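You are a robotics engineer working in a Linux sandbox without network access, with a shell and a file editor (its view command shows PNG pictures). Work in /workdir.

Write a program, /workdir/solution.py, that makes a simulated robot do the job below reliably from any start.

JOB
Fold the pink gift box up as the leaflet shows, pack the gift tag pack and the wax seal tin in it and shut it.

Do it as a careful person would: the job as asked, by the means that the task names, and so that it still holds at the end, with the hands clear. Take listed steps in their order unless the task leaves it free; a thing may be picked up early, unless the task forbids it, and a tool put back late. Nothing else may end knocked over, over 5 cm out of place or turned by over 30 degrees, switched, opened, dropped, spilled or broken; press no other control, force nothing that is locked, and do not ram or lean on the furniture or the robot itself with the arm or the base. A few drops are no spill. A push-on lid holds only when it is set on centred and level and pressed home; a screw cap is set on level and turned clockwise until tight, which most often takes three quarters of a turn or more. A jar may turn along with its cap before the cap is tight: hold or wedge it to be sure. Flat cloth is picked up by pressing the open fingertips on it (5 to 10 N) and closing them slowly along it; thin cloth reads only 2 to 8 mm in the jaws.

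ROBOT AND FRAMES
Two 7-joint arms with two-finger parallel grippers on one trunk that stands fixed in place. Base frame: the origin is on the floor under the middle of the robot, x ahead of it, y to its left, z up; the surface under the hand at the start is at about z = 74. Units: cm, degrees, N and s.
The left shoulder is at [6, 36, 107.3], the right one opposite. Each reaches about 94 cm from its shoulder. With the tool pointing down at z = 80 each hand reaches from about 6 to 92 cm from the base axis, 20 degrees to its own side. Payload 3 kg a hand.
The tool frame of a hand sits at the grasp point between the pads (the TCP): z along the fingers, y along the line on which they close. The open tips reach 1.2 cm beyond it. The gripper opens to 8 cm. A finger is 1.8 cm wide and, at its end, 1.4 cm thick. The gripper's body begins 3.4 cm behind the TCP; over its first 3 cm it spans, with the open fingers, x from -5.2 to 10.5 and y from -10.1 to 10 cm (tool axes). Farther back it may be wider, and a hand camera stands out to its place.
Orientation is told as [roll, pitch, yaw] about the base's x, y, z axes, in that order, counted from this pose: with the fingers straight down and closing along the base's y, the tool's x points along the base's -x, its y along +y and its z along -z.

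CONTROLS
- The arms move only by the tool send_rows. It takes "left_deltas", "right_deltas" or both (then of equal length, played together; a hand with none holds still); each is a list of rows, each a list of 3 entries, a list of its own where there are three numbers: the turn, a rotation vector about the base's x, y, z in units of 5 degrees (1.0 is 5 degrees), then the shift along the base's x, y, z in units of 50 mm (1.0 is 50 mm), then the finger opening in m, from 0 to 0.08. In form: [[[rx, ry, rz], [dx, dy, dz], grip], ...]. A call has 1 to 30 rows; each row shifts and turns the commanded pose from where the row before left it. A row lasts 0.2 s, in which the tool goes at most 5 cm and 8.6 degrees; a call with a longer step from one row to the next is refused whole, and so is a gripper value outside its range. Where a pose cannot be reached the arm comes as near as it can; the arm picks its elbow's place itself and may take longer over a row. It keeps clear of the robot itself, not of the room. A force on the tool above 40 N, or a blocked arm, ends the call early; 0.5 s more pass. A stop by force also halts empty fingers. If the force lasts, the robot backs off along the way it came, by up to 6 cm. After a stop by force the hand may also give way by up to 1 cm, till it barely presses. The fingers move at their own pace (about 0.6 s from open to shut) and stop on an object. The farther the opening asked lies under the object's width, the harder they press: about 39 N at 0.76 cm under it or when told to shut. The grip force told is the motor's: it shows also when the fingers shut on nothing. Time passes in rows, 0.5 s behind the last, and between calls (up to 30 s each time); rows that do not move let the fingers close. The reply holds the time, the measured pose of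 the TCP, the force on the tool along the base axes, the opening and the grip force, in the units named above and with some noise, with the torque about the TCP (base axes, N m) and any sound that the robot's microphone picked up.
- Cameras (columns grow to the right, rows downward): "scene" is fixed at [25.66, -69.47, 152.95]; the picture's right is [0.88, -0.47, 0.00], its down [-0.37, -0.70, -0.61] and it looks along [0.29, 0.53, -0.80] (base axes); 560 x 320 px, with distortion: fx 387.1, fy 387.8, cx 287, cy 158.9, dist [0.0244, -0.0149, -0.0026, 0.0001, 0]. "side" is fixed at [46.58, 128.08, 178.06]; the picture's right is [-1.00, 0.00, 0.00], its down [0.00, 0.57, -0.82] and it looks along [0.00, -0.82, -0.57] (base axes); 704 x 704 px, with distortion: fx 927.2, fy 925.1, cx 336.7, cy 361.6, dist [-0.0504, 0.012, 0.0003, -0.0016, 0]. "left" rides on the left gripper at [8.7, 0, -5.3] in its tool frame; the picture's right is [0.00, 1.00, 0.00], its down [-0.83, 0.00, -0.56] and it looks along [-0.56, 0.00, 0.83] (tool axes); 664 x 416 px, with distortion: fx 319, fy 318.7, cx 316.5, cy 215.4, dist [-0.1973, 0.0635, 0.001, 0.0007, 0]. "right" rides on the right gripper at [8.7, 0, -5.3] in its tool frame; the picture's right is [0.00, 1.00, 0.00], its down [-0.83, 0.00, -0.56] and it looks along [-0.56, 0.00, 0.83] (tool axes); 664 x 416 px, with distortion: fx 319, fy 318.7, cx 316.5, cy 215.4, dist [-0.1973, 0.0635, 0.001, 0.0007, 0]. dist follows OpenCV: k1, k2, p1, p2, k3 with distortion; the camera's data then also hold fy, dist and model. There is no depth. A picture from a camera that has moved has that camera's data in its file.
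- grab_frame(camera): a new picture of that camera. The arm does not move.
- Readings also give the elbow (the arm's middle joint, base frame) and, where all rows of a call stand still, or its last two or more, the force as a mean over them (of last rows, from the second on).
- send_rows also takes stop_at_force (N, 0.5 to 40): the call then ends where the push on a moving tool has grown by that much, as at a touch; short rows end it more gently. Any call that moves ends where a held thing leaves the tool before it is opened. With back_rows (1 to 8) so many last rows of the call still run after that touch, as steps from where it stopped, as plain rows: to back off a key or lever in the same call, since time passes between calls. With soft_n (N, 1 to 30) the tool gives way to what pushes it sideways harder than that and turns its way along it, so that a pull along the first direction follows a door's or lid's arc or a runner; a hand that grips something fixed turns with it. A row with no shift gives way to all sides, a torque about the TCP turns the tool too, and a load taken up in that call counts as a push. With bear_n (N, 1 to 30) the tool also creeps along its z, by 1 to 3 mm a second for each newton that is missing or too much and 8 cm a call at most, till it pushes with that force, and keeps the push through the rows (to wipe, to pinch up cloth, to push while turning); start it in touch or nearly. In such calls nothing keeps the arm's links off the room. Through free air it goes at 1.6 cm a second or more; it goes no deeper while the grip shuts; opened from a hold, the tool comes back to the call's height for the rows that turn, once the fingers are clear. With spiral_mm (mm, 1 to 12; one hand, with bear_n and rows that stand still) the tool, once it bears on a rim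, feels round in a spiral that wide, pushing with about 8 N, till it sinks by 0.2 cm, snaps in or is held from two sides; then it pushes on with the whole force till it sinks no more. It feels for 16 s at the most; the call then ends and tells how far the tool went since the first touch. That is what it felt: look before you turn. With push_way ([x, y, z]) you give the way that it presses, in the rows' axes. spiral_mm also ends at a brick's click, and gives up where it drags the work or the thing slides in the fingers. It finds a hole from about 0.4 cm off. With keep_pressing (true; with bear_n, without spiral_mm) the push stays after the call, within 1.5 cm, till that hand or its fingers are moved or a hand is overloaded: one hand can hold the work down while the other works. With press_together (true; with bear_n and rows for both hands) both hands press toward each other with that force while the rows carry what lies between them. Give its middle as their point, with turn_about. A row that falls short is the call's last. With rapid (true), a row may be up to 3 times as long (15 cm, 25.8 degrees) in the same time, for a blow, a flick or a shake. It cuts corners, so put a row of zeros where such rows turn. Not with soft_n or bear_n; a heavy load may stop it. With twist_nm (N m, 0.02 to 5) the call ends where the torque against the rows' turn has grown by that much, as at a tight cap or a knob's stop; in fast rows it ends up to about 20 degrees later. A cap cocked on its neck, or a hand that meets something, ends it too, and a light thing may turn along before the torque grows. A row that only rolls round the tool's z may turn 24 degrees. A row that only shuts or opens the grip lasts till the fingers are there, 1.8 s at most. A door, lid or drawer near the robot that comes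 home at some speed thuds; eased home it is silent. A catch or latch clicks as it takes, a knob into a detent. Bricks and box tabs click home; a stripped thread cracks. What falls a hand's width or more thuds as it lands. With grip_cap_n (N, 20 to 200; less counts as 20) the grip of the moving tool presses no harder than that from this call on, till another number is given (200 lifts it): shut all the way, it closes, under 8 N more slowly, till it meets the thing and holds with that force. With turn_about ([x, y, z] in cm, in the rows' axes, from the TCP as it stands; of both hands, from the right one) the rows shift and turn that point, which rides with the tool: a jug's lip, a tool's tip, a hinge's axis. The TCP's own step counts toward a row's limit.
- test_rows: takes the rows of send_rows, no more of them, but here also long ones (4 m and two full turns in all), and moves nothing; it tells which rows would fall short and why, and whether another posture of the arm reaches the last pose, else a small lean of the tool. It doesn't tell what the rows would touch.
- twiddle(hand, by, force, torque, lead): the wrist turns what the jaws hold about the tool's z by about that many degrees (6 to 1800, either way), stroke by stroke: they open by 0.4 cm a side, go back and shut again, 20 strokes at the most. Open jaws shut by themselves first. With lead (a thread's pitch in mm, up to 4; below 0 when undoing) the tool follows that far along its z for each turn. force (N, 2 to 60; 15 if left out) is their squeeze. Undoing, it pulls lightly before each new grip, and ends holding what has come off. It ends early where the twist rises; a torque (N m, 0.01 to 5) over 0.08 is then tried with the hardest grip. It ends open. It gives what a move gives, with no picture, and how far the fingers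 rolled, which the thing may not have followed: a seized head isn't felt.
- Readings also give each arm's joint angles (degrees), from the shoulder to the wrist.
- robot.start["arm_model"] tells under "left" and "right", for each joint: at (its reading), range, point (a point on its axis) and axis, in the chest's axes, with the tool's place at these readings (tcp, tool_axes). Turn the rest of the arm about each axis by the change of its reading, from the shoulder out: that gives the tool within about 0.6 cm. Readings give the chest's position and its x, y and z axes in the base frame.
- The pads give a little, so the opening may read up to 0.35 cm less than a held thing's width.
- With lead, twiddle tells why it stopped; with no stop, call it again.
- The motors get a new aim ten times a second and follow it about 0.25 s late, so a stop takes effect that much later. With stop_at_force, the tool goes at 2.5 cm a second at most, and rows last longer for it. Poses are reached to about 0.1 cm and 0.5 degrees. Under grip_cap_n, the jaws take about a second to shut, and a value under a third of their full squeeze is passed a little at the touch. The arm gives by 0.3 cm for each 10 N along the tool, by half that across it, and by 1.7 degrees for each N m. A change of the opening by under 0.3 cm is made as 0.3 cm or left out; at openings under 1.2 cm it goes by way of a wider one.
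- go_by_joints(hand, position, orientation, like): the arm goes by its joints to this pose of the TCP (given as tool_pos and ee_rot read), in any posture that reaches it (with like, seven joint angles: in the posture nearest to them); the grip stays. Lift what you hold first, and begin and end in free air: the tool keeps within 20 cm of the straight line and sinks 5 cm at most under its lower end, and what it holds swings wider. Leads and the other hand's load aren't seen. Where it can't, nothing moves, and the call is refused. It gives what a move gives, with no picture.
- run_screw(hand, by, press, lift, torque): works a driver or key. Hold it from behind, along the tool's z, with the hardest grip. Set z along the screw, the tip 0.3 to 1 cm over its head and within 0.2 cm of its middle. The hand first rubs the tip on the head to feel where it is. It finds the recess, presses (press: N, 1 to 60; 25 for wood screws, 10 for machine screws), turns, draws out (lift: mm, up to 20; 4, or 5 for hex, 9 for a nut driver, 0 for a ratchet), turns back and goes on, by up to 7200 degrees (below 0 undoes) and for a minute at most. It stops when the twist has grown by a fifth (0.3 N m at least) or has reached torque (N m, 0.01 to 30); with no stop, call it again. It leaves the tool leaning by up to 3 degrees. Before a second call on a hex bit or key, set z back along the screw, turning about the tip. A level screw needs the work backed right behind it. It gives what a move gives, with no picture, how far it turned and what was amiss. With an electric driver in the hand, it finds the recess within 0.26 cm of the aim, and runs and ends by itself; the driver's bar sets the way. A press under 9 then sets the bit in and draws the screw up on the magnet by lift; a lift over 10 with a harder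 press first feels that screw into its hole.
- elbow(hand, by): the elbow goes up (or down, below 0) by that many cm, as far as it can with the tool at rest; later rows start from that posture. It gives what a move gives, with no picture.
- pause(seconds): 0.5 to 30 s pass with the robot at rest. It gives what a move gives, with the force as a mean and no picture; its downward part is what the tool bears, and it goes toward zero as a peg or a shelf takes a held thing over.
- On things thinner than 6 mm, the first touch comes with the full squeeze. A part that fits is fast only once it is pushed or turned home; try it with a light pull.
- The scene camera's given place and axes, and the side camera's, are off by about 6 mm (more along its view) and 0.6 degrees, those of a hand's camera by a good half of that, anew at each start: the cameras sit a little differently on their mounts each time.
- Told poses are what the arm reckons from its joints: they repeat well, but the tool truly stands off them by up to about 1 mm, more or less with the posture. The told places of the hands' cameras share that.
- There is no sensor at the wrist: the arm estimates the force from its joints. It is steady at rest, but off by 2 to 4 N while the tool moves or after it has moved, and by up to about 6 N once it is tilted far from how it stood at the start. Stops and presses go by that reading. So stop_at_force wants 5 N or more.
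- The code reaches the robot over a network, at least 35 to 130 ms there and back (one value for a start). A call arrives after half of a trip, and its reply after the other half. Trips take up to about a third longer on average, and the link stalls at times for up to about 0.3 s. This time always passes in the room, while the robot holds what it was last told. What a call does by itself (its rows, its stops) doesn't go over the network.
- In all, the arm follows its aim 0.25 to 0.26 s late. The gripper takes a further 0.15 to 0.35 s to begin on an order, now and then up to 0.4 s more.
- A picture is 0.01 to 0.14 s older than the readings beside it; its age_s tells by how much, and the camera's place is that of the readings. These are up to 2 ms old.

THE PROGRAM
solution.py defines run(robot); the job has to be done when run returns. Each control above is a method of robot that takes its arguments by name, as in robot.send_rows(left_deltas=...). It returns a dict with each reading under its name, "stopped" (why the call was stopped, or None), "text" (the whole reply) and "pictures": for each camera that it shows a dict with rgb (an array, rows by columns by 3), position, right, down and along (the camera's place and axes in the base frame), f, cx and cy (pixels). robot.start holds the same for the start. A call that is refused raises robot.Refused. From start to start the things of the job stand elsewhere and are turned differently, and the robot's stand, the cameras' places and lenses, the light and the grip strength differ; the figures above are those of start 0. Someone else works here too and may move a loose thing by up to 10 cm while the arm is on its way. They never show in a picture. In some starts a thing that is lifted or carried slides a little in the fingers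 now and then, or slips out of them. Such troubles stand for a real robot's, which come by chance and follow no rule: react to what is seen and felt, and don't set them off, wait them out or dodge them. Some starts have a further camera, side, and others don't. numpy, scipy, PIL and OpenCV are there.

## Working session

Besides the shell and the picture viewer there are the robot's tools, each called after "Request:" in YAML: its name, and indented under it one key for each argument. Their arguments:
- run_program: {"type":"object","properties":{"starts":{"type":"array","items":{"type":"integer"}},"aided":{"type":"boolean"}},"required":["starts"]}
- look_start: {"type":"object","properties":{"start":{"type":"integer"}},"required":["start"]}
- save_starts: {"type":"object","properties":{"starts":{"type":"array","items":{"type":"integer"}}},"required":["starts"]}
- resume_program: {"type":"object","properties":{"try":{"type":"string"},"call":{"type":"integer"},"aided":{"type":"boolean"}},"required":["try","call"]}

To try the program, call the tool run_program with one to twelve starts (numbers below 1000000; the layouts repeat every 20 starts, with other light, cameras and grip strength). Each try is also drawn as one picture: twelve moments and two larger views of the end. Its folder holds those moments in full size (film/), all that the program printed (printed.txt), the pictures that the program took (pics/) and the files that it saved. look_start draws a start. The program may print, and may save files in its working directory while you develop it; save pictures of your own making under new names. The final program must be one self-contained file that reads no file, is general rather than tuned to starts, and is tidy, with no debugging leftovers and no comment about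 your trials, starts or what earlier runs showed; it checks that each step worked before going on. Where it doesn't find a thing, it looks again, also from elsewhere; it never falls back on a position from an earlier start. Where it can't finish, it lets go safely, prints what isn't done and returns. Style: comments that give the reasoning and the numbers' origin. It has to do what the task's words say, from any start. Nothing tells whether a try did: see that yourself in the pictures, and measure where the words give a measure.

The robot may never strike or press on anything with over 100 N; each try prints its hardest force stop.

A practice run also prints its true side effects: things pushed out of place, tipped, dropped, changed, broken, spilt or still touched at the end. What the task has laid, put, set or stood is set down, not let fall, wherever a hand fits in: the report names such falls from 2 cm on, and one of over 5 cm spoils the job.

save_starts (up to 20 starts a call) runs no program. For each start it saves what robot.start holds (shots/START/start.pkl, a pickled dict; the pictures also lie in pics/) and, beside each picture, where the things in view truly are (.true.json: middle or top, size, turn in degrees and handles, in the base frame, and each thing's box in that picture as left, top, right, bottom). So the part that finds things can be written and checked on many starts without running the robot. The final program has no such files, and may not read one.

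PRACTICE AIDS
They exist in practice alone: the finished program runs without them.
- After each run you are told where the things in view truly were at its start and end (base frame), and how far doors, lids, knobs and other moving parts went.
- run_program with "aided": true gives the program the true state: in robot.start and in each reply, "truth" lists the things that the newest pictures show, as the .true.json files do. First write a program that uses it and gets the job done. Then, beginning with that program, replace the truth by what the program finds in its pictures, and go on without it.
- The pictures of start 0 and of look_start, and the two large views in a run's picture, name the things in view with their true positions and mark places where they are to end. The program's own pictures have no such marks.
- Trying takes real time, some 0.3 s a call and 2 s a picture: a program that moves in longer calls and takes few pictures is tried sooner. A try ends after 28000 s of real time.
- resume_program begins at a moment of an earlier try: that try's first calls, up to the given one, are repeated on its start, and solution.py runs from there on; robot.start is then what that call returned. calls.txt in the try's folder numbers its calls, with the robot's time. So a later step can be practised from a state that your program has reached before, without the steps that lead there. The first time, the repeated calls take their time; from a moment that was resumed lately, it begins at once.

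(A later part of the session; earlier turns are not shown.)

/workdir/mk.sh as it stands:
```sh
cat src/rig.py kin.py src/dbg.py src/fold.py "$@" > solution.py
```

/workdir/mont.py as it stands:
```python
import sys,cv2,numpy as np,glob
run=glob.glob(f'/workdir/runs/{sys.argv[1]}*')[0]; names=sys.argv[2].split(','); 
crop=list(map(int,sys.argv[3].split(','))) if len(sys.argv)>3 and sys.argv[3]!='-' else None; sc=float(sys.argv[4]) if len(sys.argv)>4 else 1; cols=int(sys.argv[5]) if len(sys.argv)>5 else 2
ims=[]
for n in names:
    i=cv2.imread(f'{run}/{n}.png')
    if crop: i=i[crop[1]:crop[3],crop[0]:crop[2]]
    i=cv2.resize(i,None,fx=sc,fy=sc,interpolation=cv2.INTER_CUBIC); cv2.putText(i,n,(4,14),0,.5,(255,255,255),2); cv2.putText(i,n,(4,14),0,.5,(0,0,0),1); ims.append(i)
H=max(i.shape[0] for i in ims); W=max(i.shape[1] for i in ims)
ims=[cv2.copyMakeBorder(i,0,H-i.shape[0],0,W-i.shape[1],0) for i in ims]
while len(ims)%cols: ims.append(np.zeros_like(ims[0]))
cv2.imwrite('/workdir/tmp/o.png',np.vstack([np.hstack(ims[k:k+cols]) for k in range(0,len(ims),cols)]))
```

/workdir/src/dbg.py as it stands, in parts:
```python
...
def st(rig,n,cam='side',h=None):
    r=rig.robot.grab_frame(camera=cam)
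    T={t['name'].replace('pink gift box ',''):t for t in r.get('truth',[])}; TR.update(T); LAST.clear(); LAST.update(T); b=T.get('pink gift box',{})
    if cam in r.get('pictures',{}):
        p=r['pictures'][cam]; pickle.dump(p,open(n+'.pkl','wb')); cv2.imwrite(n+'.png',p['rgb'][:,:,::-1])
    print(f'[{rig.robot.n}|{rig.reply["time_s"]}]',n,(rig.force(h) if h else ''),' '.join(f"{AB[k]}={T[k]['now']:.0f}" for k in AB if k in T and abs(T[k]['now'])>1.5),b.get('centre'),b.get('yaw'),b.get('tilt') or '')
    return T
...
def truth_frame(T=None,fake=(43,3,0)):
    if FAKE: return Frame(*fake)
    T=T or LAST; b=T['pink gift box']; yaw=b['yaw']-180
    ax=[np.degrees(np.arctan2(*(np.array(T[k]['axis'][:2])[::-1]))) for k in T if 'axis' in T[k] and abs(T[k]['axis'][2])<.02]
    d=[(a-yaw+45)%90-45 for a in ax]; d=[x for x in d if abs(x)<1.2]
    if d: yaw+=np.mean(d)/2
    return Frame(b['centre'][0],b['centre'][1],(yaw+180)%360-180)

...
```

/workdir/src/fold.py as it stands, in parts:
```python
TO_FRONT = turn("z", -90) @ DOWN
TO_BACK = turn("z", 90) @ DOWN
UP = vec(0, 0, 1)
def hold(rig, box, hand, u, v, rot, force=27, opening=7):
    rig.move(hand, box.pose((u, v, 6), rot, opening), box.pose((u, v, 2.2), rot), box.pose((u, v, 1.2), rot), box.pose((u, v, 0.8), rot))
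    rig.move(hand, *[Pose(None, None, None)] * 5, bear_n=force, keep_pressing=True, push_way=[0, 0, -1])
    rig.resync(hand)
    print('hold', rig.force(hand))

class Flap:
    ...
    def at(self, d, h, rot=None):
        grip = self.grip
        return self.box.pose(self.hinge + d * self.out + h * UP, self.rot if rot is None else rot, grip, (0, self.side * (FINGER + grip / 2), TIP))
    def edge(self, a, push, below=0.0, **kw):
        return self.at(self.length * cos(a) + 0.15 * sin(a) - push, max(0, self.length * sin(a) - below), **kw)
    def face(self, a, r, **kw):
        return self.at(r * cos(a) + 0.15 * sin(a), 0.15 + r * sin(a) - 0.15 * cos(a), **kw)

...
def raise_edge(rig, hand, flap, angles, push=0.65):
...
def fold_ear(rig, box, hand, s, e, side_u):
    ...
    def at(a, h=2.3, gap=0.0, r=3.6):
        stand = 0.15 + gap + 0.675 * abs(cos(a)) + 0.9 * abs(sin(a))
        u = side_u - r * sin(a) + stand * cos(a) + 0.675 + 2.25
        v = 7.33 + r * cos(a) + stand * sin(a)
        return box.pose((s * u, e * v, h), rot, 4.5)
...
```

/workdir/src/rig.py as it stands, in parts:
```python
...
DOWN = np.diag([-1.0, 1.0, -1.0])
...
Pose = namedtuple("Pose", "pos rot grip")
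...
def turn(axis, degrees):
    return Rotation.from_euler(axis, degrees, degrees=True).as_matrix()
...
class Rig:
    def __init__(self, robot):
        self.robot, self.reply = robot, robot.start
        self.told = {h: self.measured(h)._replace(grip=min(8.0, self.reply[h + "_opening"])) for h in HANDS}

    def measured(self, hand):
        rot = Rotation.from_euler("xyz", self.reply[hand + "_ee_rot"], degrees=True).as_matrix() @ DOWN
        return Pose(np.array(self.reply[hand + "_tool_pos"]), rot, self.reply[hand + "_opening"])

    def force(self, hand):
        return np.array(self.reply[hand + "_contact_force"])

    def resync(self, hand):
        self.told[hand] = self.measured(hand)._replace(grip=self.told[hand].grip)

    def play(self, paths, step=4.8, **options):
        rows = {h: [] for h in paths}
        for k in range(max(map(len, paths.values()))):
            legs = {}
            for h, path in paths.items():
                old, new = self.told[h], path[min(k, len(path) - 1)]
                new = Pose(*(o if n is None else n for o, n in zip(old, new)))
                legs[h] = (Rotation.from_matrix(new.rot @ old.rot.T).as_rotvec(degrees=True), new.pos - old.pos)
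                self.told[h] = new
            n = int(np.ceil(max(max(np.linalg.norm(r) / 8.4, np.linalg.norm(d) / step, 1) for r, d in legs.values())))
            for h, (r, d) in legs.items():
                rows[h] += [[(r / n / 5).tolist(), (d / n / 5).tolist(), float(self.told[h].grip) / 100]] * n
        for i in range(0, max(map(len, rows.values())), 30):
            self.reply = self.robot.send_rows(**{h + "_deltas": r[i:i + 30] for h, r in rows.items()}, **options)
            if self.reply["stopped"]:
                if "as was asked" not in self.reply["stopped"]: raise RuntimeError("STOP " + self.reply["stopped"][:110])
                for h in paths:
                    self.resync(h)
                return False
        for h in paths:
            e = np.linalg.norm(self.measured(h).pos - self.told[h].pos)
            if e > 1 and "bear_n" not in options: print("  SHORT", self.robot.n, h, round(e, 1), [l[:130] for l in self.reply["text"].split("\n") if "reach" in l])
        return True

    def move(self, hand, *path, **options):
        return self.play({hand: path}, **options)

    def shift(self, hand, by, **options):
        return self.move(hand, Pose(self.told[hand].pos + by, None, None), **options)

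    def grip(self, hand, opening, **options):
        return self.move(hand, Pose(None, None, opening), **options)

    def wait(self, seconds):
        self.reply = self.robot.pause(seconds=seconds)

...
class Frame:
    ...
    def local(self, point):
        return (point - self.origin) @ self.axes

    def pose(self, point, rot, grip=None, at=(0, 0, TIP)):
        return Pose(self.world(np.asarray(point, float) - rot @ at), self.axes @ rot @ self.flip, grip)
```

Request:
resume_program:
  try: "036_start4"
  call: 107
  aided: true

```text
start 4: the program ran to its end; ended at 193 s after 36 calls; force stops 0; side effects: gift box is still touched; picture: runs/037_start4/film.png
truly, at the start (base frame, cm): pink gift box middle [47.8, -7.8, 74.1], turned -180.0 degrees; gift tag pack middle [37.2, 15.1, 74.8], turned -24.0 degrees; pink gift box inside top [47.8, -8.0, 74.3], turned -180.0 degrees; wax seal tin middle [51.5, 15.2, 74.8], turned -75.0 degrees; pink gift box back wall middle [47.8, -17.6, 74.1], turned to -0.0 degrees (shut 90.0, open 0.0); pink gift box lid middle [47.9, -26.9, 74.1], turned to 0.0 degrees (shut 90.0, open 0.0); pink gift box left back ear middle [58.1, -17.5, 74.1], turned to 0.0 degrees (shut 90.0, open 0.0); pink gift box left lid wing middle [57.2, -27.1, 74.1], turned to 0.0 degrees (shut 90.0, open 0.0); pink gift box right back ear middle [37.5, -17.6, 74.1], turned to 0.0 degrees (shut 90.0, open 0.0); pink gift box right lid wing middle [38.6, -27.3, 74.1], turned to 0.0 degrees (shut 90.0, open 0.0); pink gift box lid flap middle [48.0, -35.8, 74.1], turned to 0.0 degrees (shut 90.0, open 0.0); pink gift box left side middle [58.1, -7.7, 74.1], turned to 0.0 degrees (shut 90.0, open 0.0); pink gift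 box right side middle [37.4, -7.9, 74.1], turned to 0.0 degrees (shut 90.0, open 0.0); pink gift box front wall middle [47.7, 2.0, 74.1], turned to -0.0 degrees (shut 90.0, open 0.0); pink gift box left front ear middle [58.0, 2.3, 74.1], turned to -0.0 degrees (shut 90.0, open 0.0); pink gift box wall top middle [47.7, 4.5, 74.1], turned to -0.0 degrees (shut 90.0, open 0.0)
truly, at the end (base frame, cm): pink gift box middle [43.1, 2.9, 74.1], turned 179.0 degrees; gift tag pack middle [44.0, 40.0, 74.8], turned 90.0 degrees; pink gift box inside top [43.1, 2.7, 74.3], turned 179.0 degrees; wax seal tin middle [55.0, 38.0, 74.8], turned -75.0 degrees; pink gift box inner wall middle [43.2, 11.4, 79.2], turned to 71.6 degrees (shut 90.0, open 0.0); pink gift box wall top middle [43.3, 13.3, 77.9], turned to 29.0 degrees (shut 90.0, open 0.0); pink gift box back wall middle [43.0, -6.9, 74.1], turned to 0.4 degrees (shut 90.0, open 0.0); pink gift box right side middle [34.9, 3.0, 76.3], turned to 87.5 degrees (shut 90.0, open 0.0); pink gift box front wall middle [43.2, 11.9, 75.9], turned to 52.0 degrees (shut 90.0, open 0.0); pink gift box right back ear middle [33.7, -6.5, 76.2], turned to -26.2 degrees (shut 90.0, open 0.0); pink gift box left front ear middle [48.8, 10.3, 76.5], turned to 88.2 degrees (shut 90.0, open 0.0); pink gift box right front ear middle [37.7, 10.4, 76.4], turned to 88.5 degrees (shut 90.0, open 0.0); pink gift box left side middle [51.4, 2.8, 76.3], turned to 85.9 degrees (shut 90.0, open 0.0); pink gift box left back ear middle [52.1, -6.8, 76.2], turned to -18.4 degrees (shut 90.0, open 0.0); pink gift box lid middle [42.9, -16.2, 74.2], turned to -0.3 degrees (shut 90.0, open 0.0); pink gift box right lid wing middle [33.6, -16.4,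 74.2], turned to 0.0 degrees (shut 90.0, open 0.0)
truly, parts that move: pink gift box back wall turns from 90 (shut) to 0 (open) degrees: -0 at the start, -0.7 to 0.4 on the way, 0.4 at the end; pink gift box lid turns from 90 (shut) to 0 (open) degrees: 0 at the start, -0.3 to 0.1 on the way, -0.3 at the end; pink gift box left back ear turns from 90 (shut) to 0 (open) degrees: 0 at the start, -18.5 to 0 on the way, -18.4 at the end; pink gift box left lid wing turns from 90 (shut) to 0 (open) degrees: 0 at the start, 0 to 0 on the way, 0 at the end; pink gift box right back ear turns from 90 (shut) to 0 (open) degrees: 0 at the start, -26.2 to 0 on the way, -26.2 at the end; pink gift box right lid wing turns from 90 (shut) to 0 (open) degrees: 0 at the start, 0 to 0 on the way, 0 at the end; pink gift box lid flap turns from 90 (shut) to 0 (open) degrees: 0 at the start, 0 to 0 on the way, 0 at the end; pink gift box left side turns from 90 (shut) to 0 (open) degrees: 0 at the start, 0 to 87.5 on the way, 85.9 at the end
[1|167.8] s4  Ls=85 Rs=86 Lfe=89 Rfe=88 FW=18 WT=7 IW=55 [43.1, 2.8, 74.2] 179.0 
hold [-1.8 -5.2 25.6]
[6|173.8] f20 [0.1 0.2 0.1] Ls=85 Rs=86 Lfe=89 Rfe=88 FW=19 WT=7 IW=55 Lbe=-18 Rbe=-26 [43.1, 2.8, 74.1] 179.0 
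[8|174.7] f21 [ 0.8  1.6 -0.1] Ls=85 Rs=86 Lfe=89 Rfe=88 FW=28 WT=9 IW=71 Lbe=-18 Rbe=-26 [43.1, 2.8, 74.1] 179.0 
[10|175.6] f22 [1.1 1.9 1.3] Ls=85 Rs=86 Lfe=89 Rfe=88 FW=44 WT=10 IW=74 Lbe=-18 Rbe=-26 [43.1, 2.8, 74.1] 179.0 
[12|176.6] f23 [1.5 1.2 0.1] Ls=85 Rs=86 Lfe=89 Rfe=88 FW=61 WT=10 IW=72 Lbe=-18 Rbe=-26 [43.1, 2.8, 74.1] 179.0 
[14|177.5] f24 [-0.4  2.  -0.1] Ls=85 Rs=86 Lfe=89 Rfe=88 FW=74 WT=10 IW=72 Lbe=-18 Rbe=-26 [43.1, 2.8, 74.1] 179.0 
[16|178.4] f25 [1.9 2.  2.1] Ls=85 Rs=86 Lfe=89 Rfe=89 FW=85 WT=11 IW=73 Lbe=-18 Rbe=-26 [43.1, 2.9, 74.1] 179.0 
[18|179.3] f26 [0.2 2.2 2. ] Ls=85 Rs=86 Lfe=90 Rfe=90 FW=90 WT=13 IW=83 Lbe=-18 Rbe=-26 [43.1, 2.9, 74.1] 179.0 
[20|180.5] f30 [0.1 1.6 2.5] Ls=85 Rs=86 Lfe=90 Rfe=90 FW=90 WT=14 IW=94 Lbe=-18 Rbe=-26 [43.1, 2.9, 74.1] 179.0 
[22|181.6] f31 [0.3 1.  2.8] Ls=85 Rs=86 Lfe=90 Rfe=90 FW=90 WT=16 IW=104 Lbe=-18 Rbe=-26 [43.1, 2.9, 74.1] 179.0 
[24|183.3] f32 [ 0.5 -3.2  1.8] Ls=86 Rs=86 Lfe=89 Rfe=89 FW=87 WT=16 IW=118 Lbe=-18 Rbe=-26 [43.1, 2.9, 74.1] 179.0 
[26|184.4] f33 [0.6 0.6 6.4] Ls=86 Rs=86 Lfe=90 Rfe=90 FW=90 WT=20 IW=129 Lbe=-18 Rbe=-26 [43.1, 2.9, 74.1] 179.0 
[28|186.2] f34 [ 0.8 -2.3  5.1] Ls=87 Rs=87 Lfe=90 Rfe=90 FW=91 WT=38 IW=126 Lbe=-18 Rbe=-26 [43.2, 2.9, 74.1] 179.0 
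[30|187.9] f35 [ 2.7 -5.4  0.6] Ls=87 Rs=87 Lfe=90 Rfe=90 FW=91 WT=52 IW=123 Lbe=-18 Rbe=-26 [43.1, 2.9, 74.1] 179.0 
[32|189.7] f36 [-0.9 -1.1 13.6] Ls=88 Rs=88 Lfe=90 Rfe=90 FW=91 WT=58 IW=121 Lbe=-18 Rbe=-26 [43.1, 2.9, 74.1] 179.0 
0.9
[34|191.9] f4 [ 1.  -1.8  0.2] Ls=88 Rs=88 Lfe=89 Rfe=89 FW=89 WT=45 IW=112 Lbe=-18 Rbe=-26 [43.1, 2.9, 74.1] 179.0 
[36|193.0] f5  Ls=86 Rs=88 Lfe=88 Rfe=88 FW=52 WT=29 IW=72 Lbe=-18 Rbe=-26 [43.1, 2.9, 74.1] 179.0
```

```bash
cd /workdir; python mont.py 037 f33,f34,f35,f36 - 1 2; cat runs/037_start4/joints.txt | tail -14 | cut -c1-330
```

```text
9 send_rows 175.6 [-52.3, 43.5, 61.6, 145.5, -69.8, 27.2, 67.9] [-11.4, 42.6, 44.7, 135.0, -69.9, 23.8, 2.3] (6.3, (8, 6), (8, 15)) F [1.1, 1.9, 1.3] [-0.5, -2.9, 25.6] op 4.17 3.56
11 send_rows 176.6 [-50.0, 43.4, 62.7, 144.6, -68.5, 27.9, 69.4] [-11.3, 42.6, 44.7, 135.0, -69.9, 23.8, 2.3] (5.0, (8, 6), (8, 15)) F [1.5, 1.2, 0.1] [-1.0, -3.0, 26.5] op 4.14 3.56
13 send_rows 177.5 [-46.8, 43.7, 62.2, 143.3, -68.3, 28.0, 71.4] [-11.3, 42.6, 44.7, 135.0, -69.9, 23.8, 2.3] (3.9, (8, 6), (8, 15)) F [-0.4, 2.0, -0.1] [-0.6, -3.0, 25.5] op 4.14 3.56
15 send_rows 178.4 [-43.3, 44.4, 61.0, 141.8, -68.8, 27.9, 73.5] [-11.3, 42.6, 44.7, 135.0, -69.9, 23.8, 2.3] (2.7, (8, 6), (7, 0)) F [1.9, 2.0, 2.1] [-0.8, -2.8, 25.2] op 4.14 3.56
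17 send_rows 179.3 [-40.7, 46.0, 59.7, 140.3, -70.7, 28.3, 75.8] [-11.3, 42.6, 44.7, 135.0, -69.9, 23.7, 2.3] (1.9, (8, 6), (8, 15)) F [0.2, 2.2, 2.0] [-0.2, -2.9, 25.4] op 4.17 3.56
19 send_rows 180.5 [-39.1, 46.6, 58.3, 139.6, -71.8, 27.8, 76.7] [-11.3, 42.6, 44.7, 134.9, -69.9, 23.8, 2.3] (1.3, (8, 6), (8, 15)) F [0.1, 1.6, 2.5] [-0.5, -3.7, 28.4] op 3.86 3.56
21 send_rows 181.6 [-37.8, 47.3, 56.9, 138.9, -72.9, 27.3, 77.6] [-11.3, 42.6, 44.7, 134.9, -69.9, 23.8, 2.3] (1.0, (8, 6), (8, 15)) F [0.3, 1.0, 2.8] [-0.4, -3.4, 28.3] op 3.86 3.56
23 send_rows 183.3 [-35.5, 47.4, 55.6, 137.9, -73.1, 28.7, 78.6] [-11.3, 42.6, 44.7, 134.9, -69.9, 23.8, 2.2] (0.5, (8, 6), (8, 15)) F [0.5, -3.2, 1.8] [-0.4, -3.0, 28.1] op 3.14 3.56
25 send_rows 184.4 [-34.3, 46.7, 55.2, 137.6, -73.1, 30.2, 79.2] [-11.3, 42.6, 44.7, 134.9, -69.9, 23.7, 2.2] (0.3, (8, 6), (8, 15)) F [0.6, 0.6, 6.4] [0.0, -2.4, 27.8] op 2.18 3.56
27 send_rows 186.2 [-34.6, 46.6, 55.0, 137.8, -73.1, 30.0, 78.8] [-11.3, 42.6, 44.7, 134.9, -69.9, 23.7, 2.2] (0.4, (8, 6), (8, 15)) F [0.8, -2.3, 5.1] [-0.4, -3.7, 28.7] op 1.46 3.56
29 send_rows 187.9 [-32.4, 45.3, 55.1, 137.0, -71.1, 34.2, 79.3] [-11.3, 42.6, 44.7, 134.9, -69.9, 23.7, 2.2] (0.3, (8, 6), (8, 15)) F [2.7, -5.4, 0.6] [-0.1, -2.4, 28.1] op 1.01 3.56
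31 send_rows 189.7 [-31.0, 44.7, 54.9, 136.5, -70.6, 36.0, 79.8] [-11.3, 42.7, 44.7, 134.9, -69.9, 23.7, 2.2] (0.2, (8, 6), (8, 15)) F [-0.9, -1.1, 13.6] [0.4, -2.1, 27.9] op 0.9 3.56
33 send_rows 191.9 [-30.7, 44.4, 54.8, 136.6, -70.6, 36.0, 80.0] [-11.3, 42.6, 44.6, 134.9, -69.9, 23.7, 2.3] (0.1, (8, 6), (8, 15)) F [1.0, -1.8, 0.2] [0.1, -2.1, 28.2] op 3.02 3.56
35 send_rows 193.0 [-39.6, 38.9, 65.5, 140.0, -61.2, 38.7, 73.9] [-11.3, 42.6, 44.7, 134.9, -69.9, 23.7, 2.3] (0.9, (8, 6), (7, 0)) F [1.6, -0.7, -2.2] [0.5, -2.6, 27.1] op 2.97 3.56
```

View /workdir/tmp/o.png

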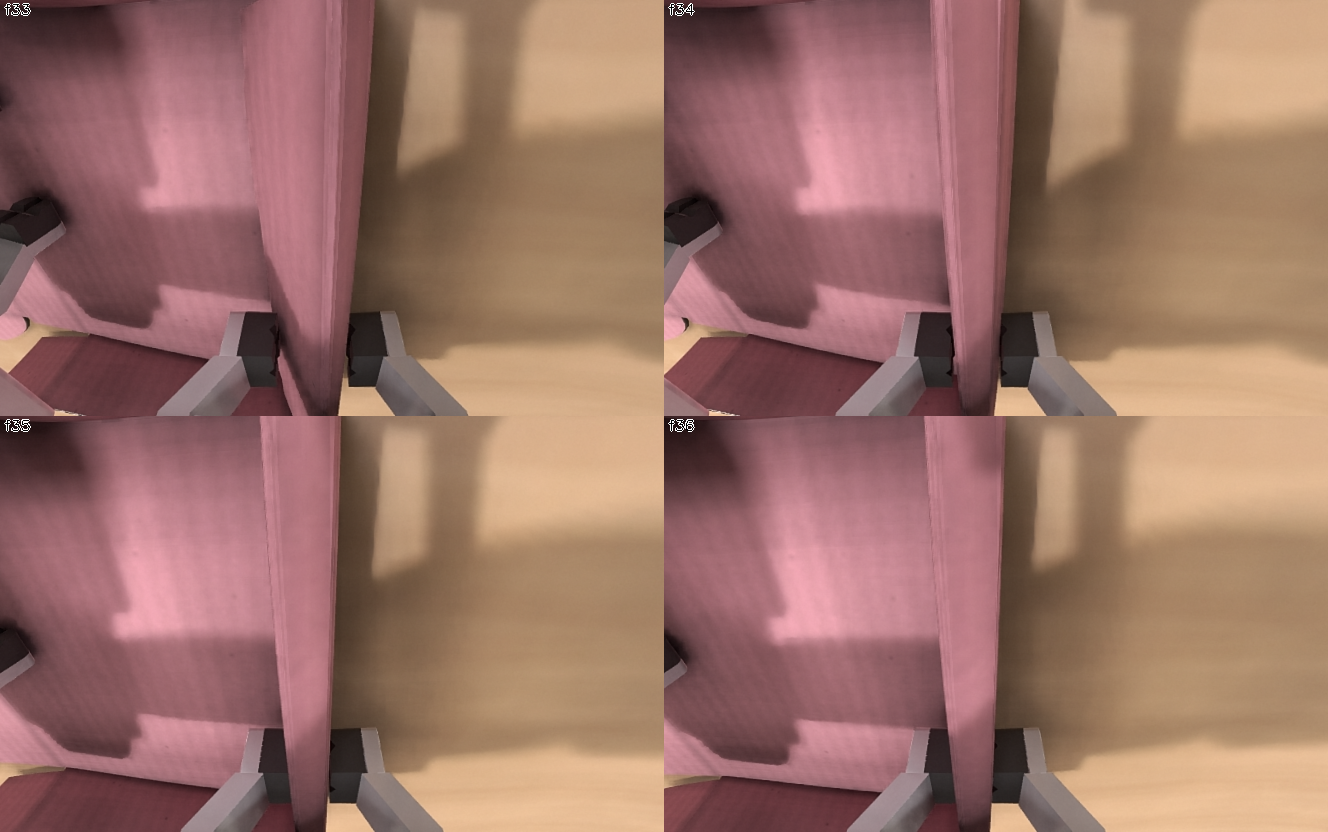

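```bash
cd /workdir; sed -n 136,141p runs/037_start4/calls.txt; cat > src/e2.py <<'EOF'
def go(rig):
    st(rig,'s4'); box=truth_frame()
    rig.told['left']=rig.told['left']._replace(grip=.5)
    rig.told['right']=rig.told['right']._replace(grip=3.6)
    print(box.local(rig.measured('left').pos))
    rig.grip('left',1.6)
    st(rig,'a','side','left')
    rig.move('left',box.pose((0.2,7.35,1.7),turn('y',17)@DOWN,1.2))
    st(rig,'b','side','left')
    for h in (1.2,0.9,0.6,0.3,0.0,-.3):
        rig.move('left',box.pose((0.2,7.35,h),turn('y',17)@DOWN,1.2))
        print(box.local(rig.measured('left').pos),rig.reply['left_opening'],rig.reply['left_grasp_force'],rig.reply['left_moment'])
        st(rig,f'h{h}','side','left')
        if rig.force('left')[2]>32: break
    rig.grip('left',3)
    rig.shift('left',5*UP)
    st(rig,'f5')
EOF
sh mk.sh src/e2.py
```

```text
136 187.9 s send_rows
137 188.0 s grab_frame
138 189.7 s send_rows
139 189.8 s grab_frame
140 191.9 s send_rows
141 191.9 s grab_frame
```

Request:
resume_program:
  try: "037_start4"
  call: 138
  aided: true

```text
start 4: the program ran to its end; ended at 199 s after 17 calls; force stops 1, the hardest at 42 N; side effects: gift box is still touched; gift box front is still touched; gift box inner is still touched; gift box roll is still touched; picture: runs/038_start4/film.png
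truly, at the start (base frame, cm): pink gift box middle [47.8, -7.8, 74.1], turned -180.0 degrees; gift tag pack middle [37.2, 15.1, 74.8], turned -24.0 degrees; pink gift box inside top [47.8, -8.0, 74.3], turned -180.0 degrees; wax seal tin middle [51.5, 15.2, 74.8], turned -75.0 degrees; pink gift box back wall middle [47.8, -17.6, 74.1], turned to -0.0 degrees (shut 90.0, open 0.0); pink gift box lid middle [47.9, -26.9, 74.1], turned to 0.0 degrees (shut 90.0, open 0.0); pink gift box left back ear middle [58.1, -17.5, 74.1], turned to 0.0 degrees (shut 90.0, open 0.0); pink gift box left lid wing middle [57.2, -27.1, 74.1], turned to 0.0 degrees (shut 90.0, open 0.0); pink gift box right back ear middle [37.5, -17.6, 74.1], turned to 0.0 degrees (shut 90.0, open 0.0); pink gift box right lid wing middle [38.6, -27.3, 74.1], turned to 0.0 degrees (shut 90.0, open 0.0); pink gift box lid flap middle [48.0, -35.8, 74.1], turned to 0.0 degrees (shut 90.0, open 0.0); pink gift box left side middle [58.1, -7.7, 74.1], turned to 0.0 degrees (shut 90.0, open 0.0); pink gift box right side middle [37.4, -7.9, 74.1], turned to 0.0 degrees (shut 90.0, open 0.0); pink gift box front wall middle [47.7, 2.0, 74.1], turned to -0.0 degrees (shut 90.0, open 0.0); pink gift box left front ear middle [58.0, 2.3, 74.1], turned to -0.0 degrees (shut 90.0, open 0.0); pink gift box wall top middle [47.7, 4.5, 74.1], turned to -0.0 degrees (shut 90.0, open 0.0)
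truly, at the end (base frame, cm): pink gift box middle [43.2, 2.9, 74.1], turned 179.0 degrees; gift tag pack middle [44.0, 40.0, 74.8], turned 90.0 degrees; pink gift box inside top [43.2, 2.7, 74.3], turned 179.0 degrees; wax seal tin middle [55.0, 38.0, 74.8], turned -75.0 degrees; pink gift box front wall middle [43.3, 10.6, 76.3], turned to 89.6 degrees (shut 90.0, open 0.0); pink gift box inner wall middle [43.3, 9.7, 76.6], turned to 108.4 degrees (shut 90.0, open 0.0); pink gift box wall top middle [43.3, 10.3, 78.6], turned to 66.3 degrees (shut 90.0, open 0.0); pink gift box left front ear middle [48.8, 10.2, 76.4], turned to 89.6 degrees (shut 90.0, open 0.0); pink gift box right front ear middle [37.8, 10.3, 76.4], turned to 89.6 degrees (shut 90.0, open 0.0); pink gift box back wall middle [43.1, -6.9, 74.1], turned to 0.0 degrees (shut 90.0, open 0.0); pink gift box right side middle [35.0, 3.0, 76.3], turned to 88.1 degrees (shut 90.0, open 0.0); pink gift box right back ear middle [33.8, -6.5, 76.3], turned to -26.2 degrees (shut 90.0, open 0.0); pink gift box left side middle [51.4, 2.8, 76.3], turned to 87.9 degrees (shut 90.0, open 0.0); pink gift box left back ear middle [52.1, -6.8, 76.3], turned to -18.4 degrees (shut 90.0, open 0.0); pink gift box lid middle [43.0, -16.2, 74.2], turned to -0.0 degrees (shut 90.0, open 0.0); pink gift box right lid wing middle [33.6, -16.4, 74.2], turned to 0.0 degrees (shut 90.0, open 0.0)
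truly, parts that move: pink gift box back wall turns from 90 (shut) to 0 (open) degrees: -0 at the start, -0.1 to 0.3 on the way, 0 at the end; pink gift box lid turns from 90 (shut) to 0 (open) degrees: 0 at the start, -0.1 to 0.1 on the way, -0 at the end; pink gift box left back ear turns from 90 (shut) to 0 (open) degrees: 0 at the start, -18.4 to 0 on the way, -18.4 at the end; pink gift box left lid wing turns from 90 (shut) to 0 (open) degrees: 0 at the start, 0 to 0 on the way, 0 at the end; pink gift box right back ear turns from 90 (shut) to 0 (open) degrees: 0 at the start, -26.2 to 0 on the way, -26.2 at the end; pink gift box right lid wing turns from 90 (shut) to 0 (open) degrees: 0 at the start, 0 to 0 on the way, 0 at the end; pink gift box lid flap turns from 90 (shut) to 0 (open) degrees: 0 at the start, 0 to 0 on the way, 0 at the end; pink gift box left side turns from 90 (shut) to 0 (open) degrees: 0 at the start, 0 to 88.1 on the way, 87.9 at the end
[1|189.7] s4  Ls=88 Rs=88 Lfe=90 Rfe=90 FW=91 WT=58 IW=121 Lbe=-18 Rbe=-26 [43.1, 2.9, 74.1] 179.0 
[1.19 7.37 3.09]
[3|191.5] a [ 0.9 -3.4  0.2] Ls=88 Rs=88 Lfe=90 Rfe=90 FW=90 WT=51 IW=118 Lbe=-18 Rbe=-26 [43.1, 2.9, 74.1] 179.0 
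[5|192.8] b [ 3.3 -4.5 -0.3] Ls=88 Rs=88 Lfe=90 Rfe=90 FW=91 WT=53 IW=122 Lbe=-18 Rbe=-26 [43.1, 2.9, 74.1] 179.0 
[0.59 7.38 2.08] 1.26 1.7 [0.04, -0.01, 0.2]
[7|193.8] h1.2 [ 0.4 -2.6  3.3] Ls=88 Rs=88 Lfe=90 Rfe=90 FW=91 WT=54 IW=121 Lbe=-18 Rbe=-26 [43.1, 2.9, 74.1] 179.0 
[0.6  7.34 2.  ] 1.26 1.1 [-0.09, -0.14, 0.21]
[9|194.8] h0.9 [-1.2 -1.3  9.4] Ls=88 Rs=88 Lfe=90 Rfe=90 FW=90 WT=58 IW=118 Lbe=-18 Rbe=-26 [43.1, 2.9, 74.1] 179.0 
[0.6  7.32 1.91] 1.26 0.5 [0.05, -0.28, 0.03]
[11|195.7] h0.6 [-1.4 -2.6 16.2] Ls=88 Rs=88 Lfe=90 Rfe=90 FW=90 WT=67 IW=109 Lbe=-18 Rbe=-26 [43.1, 2.9, 74.1] 179.0 
[0.63 7.3  1.86] 1.23 0.1 [-0.11, -0.53, 0.13]
[13|196.7] h0.3 [-4.3  1.2 24. ] Ls=88 Rs=88 Lfe=90 Rfe=90 FW=90 WT=69 IW=107 Lbe=-18 Rbe=-26 [43.1, 2.9, 74.1] 179.0 
[0.66 7.27 1.84] 1.23 0.2 [-0.12, -0.6, 0.1]
[15|197.8] h0.0 [-4.3  1.9 29.9] Ls=88 Rs=88 Lfe=90 Rfe=90 FW=90 WT=69 IW=107 Lbe=-18 Rbe=-26 [43.1, 2.9, 74.1] 179.0 
STOP stopped in row 1 (left hand): the force on the tool passed its limit at 42 N (the readings are from after the 
[17|198.9] end  Ls=88 Rs=88 Lfe=90 Rfe=90 FW=90 WT=66 IW=108 Lbe=-18 Rbe=-26 [43.2, 2.9, 74.1] 179.0
```

```bash
cd /workdir; sed -i 's/@DOWN,1.2))/@DOWN,.95))/g' src/e2.py; sed -i 's/(1.2,0.9,0.6,0.3,0.0,-.3)/(1.2,0.9,0.6,0.3,0.0,-.2)/' src/e2.py; sh mk.sh src/e2.py
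```

```text
(no output)
```

Request:
resume_program:
  try: "037_start4"
  call: 138
  aided: true

```text
start 4: the program ran to its end; ended at 195 s after 5 calls; force stops 0; side effects: gift box is still touched; gift box front is still touched; gift box inner is still touched; picture: runs/039_start4/film.png
truly, at the start (base frame, cm): pink gift box middle [47.8, -7.8, 74.1], turned -180.0 degrees; gift tag pack middle [37.2, 15.1, 74.8], turned -24.0 degrees; pink gift box inside top [47.8, -8.0, 74.3], turned -180.0 degrees; wax seal tin middle [51.5, 15.2, 74.8], turned -75.0 degrees; pink gift box back wall middle [47.8, -17.6, 74.1], turned to -0.0 degrees (shut 90.0, open 0.0); pink gift box lid middle [47.9, -26.9, 74.1], turned to 0.0 degrees (shut 90.0, open 0.0); pink gift box left back ear middle [58.1, -17.5, 74.1], turned to 0.0 degrees (shut 90.0, open 0.0); pink gift box left lid wing middle [57.2, -27.1, 74.1], turned to 0.0 degrees (shut 90.0, open 0.0); pink gift box right back ear middle [37.5, -17.6, 74.1], turned to 0.0 degrees (shut 90.0, open 0.0); pink gift box right lid wing middle [38.6, -27.3, 74.1], turned to 0.0 degrees (shut 90.0, open 0.0); pink gift box lid flap middle [48.0, -35.8, 74.1], turned to 0.0 degrees (shut 90.0, open 0.0); pink gift box left side middle [58.1, -7.7, 74.1], turned to 0.0 degrees (shut 90.0, open 0.0); pink gift box right side middle [37.4, -7.9, 74.1], turned to 0.0 degrees (shut 90.0, open 0.0); pink gift box front wall middle [47.7, 2.0, 74.1], turned to -0.0 degrees (shut 90.0, open 0.0); pink gift box left front ear middle [58.0, 2.3, 74.1], turned to -0.0 degrees (shut 90.0, open 0.0); pink gift box wall top middle [47.7, 4.5, 74.1], turned to -0.0 degrees (shut 90.0, open 0.0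)
truly, at the end (base frame, cm): pink gift box middle [43.1, 3.0, 74.1], turned 180.0 degrees; gift tag pack middle [44.0, 40.0, 74.8], turned 90.0 degrees; pink gift box inside top [43.1, 2.8, 74.3], turned 180.0 degrees; wax seal tin middle [55.0, 38.0, 74.8], turned -75.0 degrees; pink gift box front wall middle [43.1, 10.7, 76.3], turned to 90.6 degrees (shut 90.0, open 0.0); pink gift box inner wall middle [43.1, 10.0, 76.7], turned to 120.5 degrees (shut 90.0, open 0.0); pink gift box wall top middle [43.1, 10.3, 78.7], turned to 55.9 degrees (shut 90.0, open 0.0); pink gift box right front ear middle [37.5, 10.3, 76.4], turned to 89.9 degrees (shut 90.0, open 0.0); pink gift box back wall middle [43.1, -6.8, 74.1], turned to 0.3 degrees (shut 90.0, open 0.0); pink gift box right side middle [34.8, 3.0, 76.3], turned to 87.7 degrees (shut 90.0, open 0.0); pink gift box right back ear middle [33.7, -6.5, 76.2], turned to -26.2 degrees (shut 90.0, open 0.0); pink gift box left side middle [51.3, 3.0, 76.3], turned to 87.6 degrees (shut 90.0, open 0.0); pink gift box left back ear middle [52.1, -6.6, 76.2], turned to -18.4 degrees (shut 90.0, open 0.0); pink gift box lid middle [43.0, -16.1, 74.2], turned to -0.1 degrees (shut 90.0, open 0.0); pink gift box right lid wing middle [33.7, -16.4, 74.2], turned to 0.0 degrees (shut 90.0, open 0.0); pink gift box left lid wing middle [52.4, -16.4, 74.2], turned to 0.0 degrees (shut 90.0, open 0.0)
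truly, parts that move: pink gift box back wall turns from 90 (shut) to 0 (open) degrees: -0 at the start, -0 to 0.3 on the way, 0.3 at the end; pink gift box lid turns from 90 (shut) to 0 (open) degrees: 0 at the start, -0.1 to 0 on the way, -0.1 at the end; pink gift box left back ear turns from 90 (shut) to 0 (open) degrees: 0 at the start, -18.4 to 0 on the way, -18.4 at the end; pink gift box left lid wing turns from 90 (shut) to 0 (open) degrees: 0 at the start, 0 to 0 on the way, 0 at the end; pink gift box right back ear turns from 90 (shut) to 0 (open) degrees: 0 at the start, -26.2 to 0 on the way, -26.2 at the end; pink gift box right lid wing turns from 90 (shut) to 0 (open) degrees: 0 at the start, 0 to 0 on the way, 0 at the end; pink gift box lid flap turns from 90 (shut) to 0 (open) degrees: 0 at the start, 0 to 0 on the way, 0 at the end; pink gift box left side turns from 90 (shut) to 0 (open) degrees: 0 at the start, 0 to 87.6 on the way, 87.6 at the end
[1|189.7] s4  Ls=88 Rs=88 Rfe=90 FW=91 WT=58 IW=121 Lbe=-18 Rbe=-26 [43.1, 2.9, 74.1] 179.0 
[1.19 7.37 3.09]
[3|191.9] a [ 0.8 -2.6  0.6] Ls=88 Rs=88 Rfe=90 FW=90 WT=51 IW=118 Lbe=-18 Rbe=-26 [43.1, 2.9, 74.1] 179.0 
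STOP stopped in row 3 (left hand): the held thing left the tool; the commanded pose is now the measured one
[5|194.4] end  Ls=88 Rs=88 Rfe=90 FW=91 WT=56 IW=120 Lbe=-18 Rbe=-26 [43.1, 3.0, 74.1] 180.0
```

```bash
cd /workdir; python - <<'EOF'
s=open('src/rig.py').read()
s=s.replace('''if "as was asked" not in self.reply["stopped"]: raise RuntimeError("STOP " + self.reply["stopped"][:110])''','''if "as was asked" not in self.reply["stopped"]:
                    print("STOP", self.robot.n, self.reply["stopped"][:110])
                    if "limit" in self.reply["stopped"] and not self.tolerant: raise RuntimeError("force")''')
s=s.replace("self.robot, self.reply = robot, robot.start","self.robot, self.reply, self.tolerant = robot, robot.start, False")
open('src/rig.py','w').write(s)
EOF
cat > src/e2.py <<'EOF'
def go(rig):
    rig.tolerant=True
    st(rig,'s4'); box=truth_frame()
    rig.told['left']=rig.told['left']._replace(grip=.5)
    rig.told['right']=rig.told['right']._replace(grip=3.6)
    rig.grip('left',1.6)
    rig.move('left',box.pose((0.2,7.35,1.2),turn('y',17)@DOWN))
    rig.grip('left',.95); rig.wait(.5)
    st(rig,'b','side','left')
    for h in (0.9,0.6,0.3,0.0,-.2):
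        rig.move('left',box.pose((0.2,7.35,h),turn('y',17)@DOWN))
        print(box.local(rig.measured('left').pos),rig.reply['left_opening'],rig.reply['left_grasp_force'],rig.reply['left_moment'])
        st(rig,f'h{h}','side','left')
        if rig.force('left')[2]>32 or rig.reply['stopped']: break
    rig.grip('left',3)
    rig.shift('left',5*UP)
    st(rig,'f5')
EOF
sh mk.sh src/e2.py
```

```text
(no output)
```

Request:
resume_program:
  try: "037_start4"
  call: 138
  aided: true

```text
start 4: the program ran to its end; ended at 203 s after 19 calls; force stops 0; side effects: gift box is still touched; picture: runs/040_start4/film.png
truly, at the start (base frame, cm): pink gift box middle [47.8, -7.8, 74.1], turned -180.0 degrees; gift tag pack middle [37.2, 15.1, 74.8], turned -24.0 degrees; pink gift box inside top [47.8, -8.0, 74.3], turned -180.0 degrees; wax seal tin middle [51.5, 15.2, 74.8], turned -75.0 degrees; pink gift box back wall middle [47.8, -17.6, 74.1], turned to -0.0 degrees (shut 90.0, open 0.0); pink gift box lid middle [47.9, -26.9, 74.1], turned to 0.0 degrees (shut 90.0, open 0.0); pink gift box left back ear middle [58.1, -17.5, 74.1], turned to 0.0 degrees (shut 90.0, open 0.0); pink gift box left lid wing middle [57.2, -27.1, 74.1], turned to 0.0 degrees (shut 90.0, open 0.0); pink gift box right back ear middle [37.5, -17.6, 74.1], turned to 0.0 degrees (shut 90.0, open 0.0); pink gift box right lid wing middle [38.6, -27.3, 74.1], turned to 0.0 degrees (shut 90.0, open 0.0); pink gift box lid flap middle [48.0, -35.8, 74.1], turned to 0.0 degrees (shut 90.0, open 0.0); pink gift box left side middle [58.1, -7.7, 74.1], turned to 0.0 degrees (shut 90.0, open 0.0); pink gift box right side middle [37.4, -7.9, 74.1], turned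 to 0.0 degrees (shut 90.0, open 0.0); pink gift box front wall middle [47.7, 2.0, 74.1], turned to -0.0 degrees (shut 90.0, open 0.0); pink gift box left front ear middle [58.0, 2.3, 74.1], turned to -0.0 degrees (shut 90.0, open 0.0); pink gift box wall top middle [47.7, 4.5, 74.1], turned to -0.0 degrees (shut 90.0, open 0.0)
truly, at the end (base frame, cm): pink gift box middle [43.2, 2.9, 74.1], turned 179.0 degrees; gift tag pack middle [44.0, 40.0, 74.8], turned 90.0 degrees; pink gift box inside top [43.2, 2.7, 74.3], turned 179.0 degrees; wax seal tin middle [55.0, 38.0, 74.8], turned -75.0 degrees; pink gift box wall top middle [43.3, 10.3, 78.5], turned to 79.9 degrees (shut 90.0, open 0.0); pink gift box inner wall middle [43.3, 9.9, 76.5], turned to 99.0 degrees (shut 90.0, open 0.0); pink gift box front wall middle [43.3, 10.6, 76.3], turned to 89.4 degrees (shut 90.0, open 0.0); pink gift box back wall middle [43.0, -6.9, 74.2], turned to 0.4 degrees (shut 90.0, open 0.0); pink gift box right front ear middle [37.8, 10.3, 76.4], turned to 89.5 degrees (shut 90.0, open 0.0); pink gift box right side middle [35.0, 3.0, 76.3], turned to 88.6 degrees (shut 90.0, open 0.0); pink gift box right back ear middle [33.8, -6.5, 76.2], turned to -26.2 degrees (shut 90.0, open 0.0); pink gift box left side middle [51.4, 2.8, 76.3], turned to 88.6 degrees (shut 90.0, open 0.0); pink gift box left back ear middle [52.0, -6.8, 76.3], turned to -18.4 degrees (shut 90.0, open 0.0); pink gift box lid middle [42.9, -16.2, 74.2], turned to -0.2 degrees (shut 90.0, open 0.0); pink gift box right lid wing middle [33.6, -16.4, 74.2], turned to 0.0 degrees (shut 90.0, open 0.0); pink gift box left lid wing middle [52.2, -16.6, 74.2], turned to 0.0 degrees (shut 90.0, open 0.0)
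truly, parts that move: pink gift box back wall turns from 90 (shut) to 0 (open) degrees: -0 at the start, -0 to 0.4 on the way, 0.4 at the end; pink gift box lid turns from 90 (shut) to 0 (open) degrees: 0 at the start, -0.2 to 0 on the way, -0.2 at the end; pink gift box left back ear turns from 90 (shut) to 0 (open) degrees: 0 at the start, -18.4 to 0 on the way, -18.4 at the end; pink gift box left lid wing turns from 90 (shut) to 0 (open) degrees: 0 at the start, 0 to 0 on the way, 0 at the end; pink gift box right back ear turns from 90 (shut) to 0 (open) degrees: 0 at the start, -26.2 to 0 on the way, -26.2 at the end; pink gift box right lid wing turns from 90 (shut) to 0 (open) degrees: 0 at the start, 0 to 0 on the way, 0 at the end; pink gift box lid flap turns from 90 (shut) to 0 (open) degrees: 0 at the start, 0 to 0 on the way, 0 at the end; pink gift box left side turns from 90 (shut) to 0 (open) degrees: 0 at the start, 0 to 88.6 on the way, 88.6 at the end
[1|189.7] s4  Ls=88 Rs=88 Rfe=90 FW=91 WT=58 IW=121 Lbe=-18 Rbe=-26 [43.1, 2.9, 74.1] 179.0 
[6|194.9] b [ 2.6 -5.3  2.5] Ls=88 Rs=88 Rfe=90 FW=91 WT=58 IW=120 Lbe=-18 Rbe=-26 [43.1, 2.9, 74.1] 179.0 
[0.6  7.36 2.03] 0.98 4.2 [0.24, -0.01, -0.07]
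[8|195.8] h0.9 [ 0.8 -3.4  9.1] Ls=88 Rs=88 Rfe=90 FW=91 WT=58 IW=120 Lbe=-18 Rbe=-26 [43.1, 2.9, 74.1] 179.0 
[0.65 7.36 2.  ] 0.98 4.2 [0.23, -0.35, -0.03]
[10|196.8] h0.6 [-2.  -1.2 18.5] Ls=88 Rs=88 Rfe=90 FW=90 WT=60 IW=118 Lbe=-18 Rbe=-26 [43.1, 2.9, 74.1] 179.0 
[0.65 7.36 1.86] 1.04 5.9 [0.16, -0.76, 0.01]
[12|197.9] h0.3 [-3.7 -0.6 25.4] Ls=88 Rs=88 Rfe=90 FW=90 WT=70 IW=108 Lbe=-18 Rbe=-26 [43.1, 2.9, 74.1] 179.0 
   SOUND 13 ['heard: click, click']
[0.69 7.35 1.76] 1.06 6.5 [0.21, -0.55, -0.13]
[14|198.9] h0.0 [-2.5 -0.9 28.8] Ls=89 Rs=89 Rfe=90 FW=89 WT=81 IW=98 Lbe=-18 Rbe=-26 [43.1, 2.9, 74.1] 179.0 
[0.7  7.34 1.74] 1.06 6.4 [0.16, -0.62, -0.19]
[16|199.8] h-0.2 [-3.5  3.  36.5] Ls=89 Rs=89 Rfe=90 FW=89 WT=82 IW=97 Lbe=-18 Rbe=-26 [43.1, 2.9, 74.1] 179.0 
[19|203.1] f5  Ls=89 Rs=89 Rfe=90 FW=89 WT=80 IW=99 Lbe=-18 Rbe=-26 [43.2, 2.9, 74.1] 179.0
```

```bash
cd /workdir; cat fake.py fk.sh; tail -4 runs/040_start4/calls.txt
```

```text
"""Kinematic dry run: python fake.py [start | runfolder:call]; reports the least gap between the arms for each call."""
import sys,os,pickle,json,numpy as np
sys.path.insert(0,'/workdir')
import kin
from scipy.spatial.transform import Rotation as Rot
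R0=np.diag([-1.,1,-1])
class Fake:
    class Refused(Exception): pass
    def __init__(s,start,joints=None):
        st=pickle.load(open(f'/workdir/shots/{start}/start.pkl','rb'))
        s.truth=json.load(open(f'/workdir/shots/{start}/pics/000_side.true.json'))['things']
        s.q={h:np.array(joints[i] if joints else st[h+'_joint angles']) for i,h in enumerate(('left','right'))}; s.g={h:8. for h in s.q}; s.t=0; s.n=0; s.P={}
        for h in s.q:
            T=kin.frames(s.q[h])[-1]; M=kin.MIR if h=='left' else np.eye(3); s.P[h]=(M@T[:3,3],M@T[:3,:3]@M)
        s.sw={h:kin.swivel(s.q[h]) for h in s.q}; s.start=s.rep()
    def rep(s,stopped=None):
        d={'time_s':round(s.t,1),'stopped':stopped,'text':'','pictures':{},'truth':s.truth}
        for h in s.q:
            d[h+'_tool_pos']=list(s.P[h][0]); d[h+'_ee_rot']=list(Rot.from_matrix(s.P[h][1]@R0).as_euler('xyz',degrees=True))
            d[h+'_opening']=s.g[h]; d[h+'_contact_force']=[0,0,0]; d[h+'_joint angles']=[round(float(x),1) for x in s.q[h]]
        return d
    def send_rows(s,left_deltas=None,right_deltas=None,**kw):
        D={h:r for h,r in(('left',left_deltas),('right',right_deltas)) if r}; n=len(next(iter(D.values()))); assert n<=30; s.n+=1
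        worst=(99,); err=0; stop=None
        if 'stop_at_force' in kw and getattr(s,'touched',False): s.t+=1; return s.rep('as was asked')
        s.touched='stop_at_force' in kw
        for i in range(n):
            for h,r in D.items():
                assert np.linalg.norm(r[i][0])*5<=8.6 and np.linalg.norm(r[i][1])<=1 and 0<=r[i][2]<=.08
                p,R=s.P[h]; s.P[h]=(p+5*np.array(r[i][1]),Rot.from_rotvec(5*np.array(r[i][0]),degrees=True).as_matrix()@R); s.g[h]=r[i][2]*100
                s.q[h],e=kin.iks(h,*s.P[h],s.q[h],s.sw[h]); err=max(err,e)
            worst=min(worst,kin.gap(s.q['left'],s.q['right'],s.g['left'],s.g['right'])); s.t+=.2
            if 'stop_at_force' in kw and i>=n*.45: stop='as was asked'; break
        if 'bear_n' in kw:
            for h in D: s.P[h][0][2]=min(s.P[h][0][2],75.6)
        s.t+=.6
        if worst[0]<2.5 or err>.1: print(f'      call {s.n} {list(D)} gap {worst} ikerr {err:.2f}')
        return s.rep(stop)
    def go_by_joints(s,hand,position,orientation,like):
        s.n+=1; s.P[hand]=(np.array(position),Rot.from_euler('xyz',orientation,degrees=True).as_matrix()@R0); s.q[hand],e=kin.ik(hand,*s.P[hand],like,200); s.t+=2; return s.rep()
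    def elbow(s,hand,by):
        s.n+=1; z=kin.frames(s.q[hand])[3][2,3]+by
        while kin.frames(s.q[hand])[3][2,3]>z and s.sw[hand]<80:
            s.sw[hand]+=2; s.q[hand],e=kin.iks(hand,*s.P[hand],s.q[hand],s.sw[hand])
        print('swivel',hand,s.sw[hand]); s.t+=2; return s.rep()
    def pause(s,seconds): s.n+=1; s.t+=seconds; return s.rep()
    def grab_frame(s,camera): s.n+=1; return s.rep()
if __name__=='__main__':
    os.chdir('/workdir/tmp'); ns={}; exec(open('/workdir/solution.py').read(),ns)
    ns['FAKE']=True
    J=json.loads(sys.argv[2]) if len(sys.argv)>2 else None
    f=Fake(int(sys.argv[1]),J); ns['run'](f); print('time',f.t)
#!/bin/sh
# sh fk.sh RUN N : dry run from the joints of that run's logged call N
python fake.py 4 "$(grep "^$2 " runs/$1*/joints.txt | grep -o '\[[^]]*\]' | head -2 | paste -sd, | sed 's/.*/[&]/')" | grep -v '^\['
154 200.0 s grab_frame
155 202.1 s send_rows
156 203.1 s send_rows
157 203.2 s grab_frame
```

```bash
cd /workdir; cat >> src/fold.py <<'EOF'


def fold_over(rig, hand, flap, last, name):
    L = flap.length
    raise_edge(rig, hand, flap, (0, 2, 5, 10, 15, 20, 25, 30, 35), push=.6)
    st(rig, name + 'a', hand, hand)
    arc = [flap.edge(a, .15, .7) for a in range(13, 91, 11)] + [flap.face(a, L - 1.1) for a in [*range(100, last - 3, 12), last]]
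    rig.move(hand, flap.at(L + .85, 2.5), flap.at(L + .85, 1), flap.at(L + .85, .4), *arc)
    rig.wait(3)
    st(rig, name + 'b', hand, hand)
    rig.move(hand, *[flap.face(a, L - .95) for a in (145, 120, 90) if a < last], flap.at(2.4, L - 1), flap.at(2.4, 6))
    st(rig, name + 'c', hand, hand)

def hold_top(rig, box, hand):
    rot = turn("x", -7) @ TO_FRONT
    rig.move(hand, *[box.pose((0, 7.35, h), rot, 0) for h in (8, 6.2, 5.5, 5.1)])
    rig.move(hand, *[Pose(None, None, None)] * 5, bear_n=20, keep_pressing=True, push_way=[0, 0, -1])
    rig.resync(hand)
    print('hold', rig.force(hand))
EOF
cat > src/e2.py <<'EOF'
def go(rig):
    st(rig,'s5'); box=truth_frame()
    rig.move('right',box.pose((-3.6,-4.7,7),turn('x',7)@TO_BACK,3.6),box.pose((-8,-12,7),TO_BACK,4.5))
    hold_top(rig,box,'left')
    for s in (-1,1):
        fold_ear(rig,box,'right',s,-1,8.2)
    st(rig,'s6'); box=truth_frame()
    rig.move('right',box.pose((3,-27,7),turn('x',7)@TO_BACK,7))
    for s in (1,-1):
        rig.move('left',box.pose((0,7.35,7),TO_FRONT) if s>0 else box.pose((8,-15,7),TO_FRONT),box.pose((9.5*s,-15,7),TO_FRONT,0))
        hold(rig,box,'right',-2*s,-27.2,turn('x',7)@TO_BACK)
        fold_over(rig,'left',Flap(box,(7.75*s,-17.3),(s,0),3.55,TO_FRONT),172,f'w{s}')
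        rig.shift('right',5*UP)
EOF
sh mk.sh src/e2.py; sh fk.sh 040 18
```

```text
      call 2 ['right'] gap (0.1, (8, 6), (8, 1)) ikerr 0.01
hold [0 0 0]
hold [0 0 0]
  touch 0.8 [0 0 0]
  touch 0.0 [0 0 0]
edge off -0.02 low -0.32 h -0.32
      call 31 ['left'] gap (2.3, (8, 14), (8, 0)) ikerr 0.02
      call 34 ['left'] gap (2.3, (8, 14), (8, 0)) ikerr 0.02
      call 37 ['left'] gap (1.3, (8, 14), (8, 14)) ikerr 0.01
hold [0 0 0]
  touch 0.8 [0 0 0]
  touch 0.0 [0 0 0]
edge off -0.02 low -0.32 h -0.32
      call 47 ['left'] gap (2.3, (8, 14), (8, 6)) ikerr 0.02
      call 50 ['left'] gap (2.3, (8, 0), (8, 14)) ikerr 0.00
time 77.60000000000032
```

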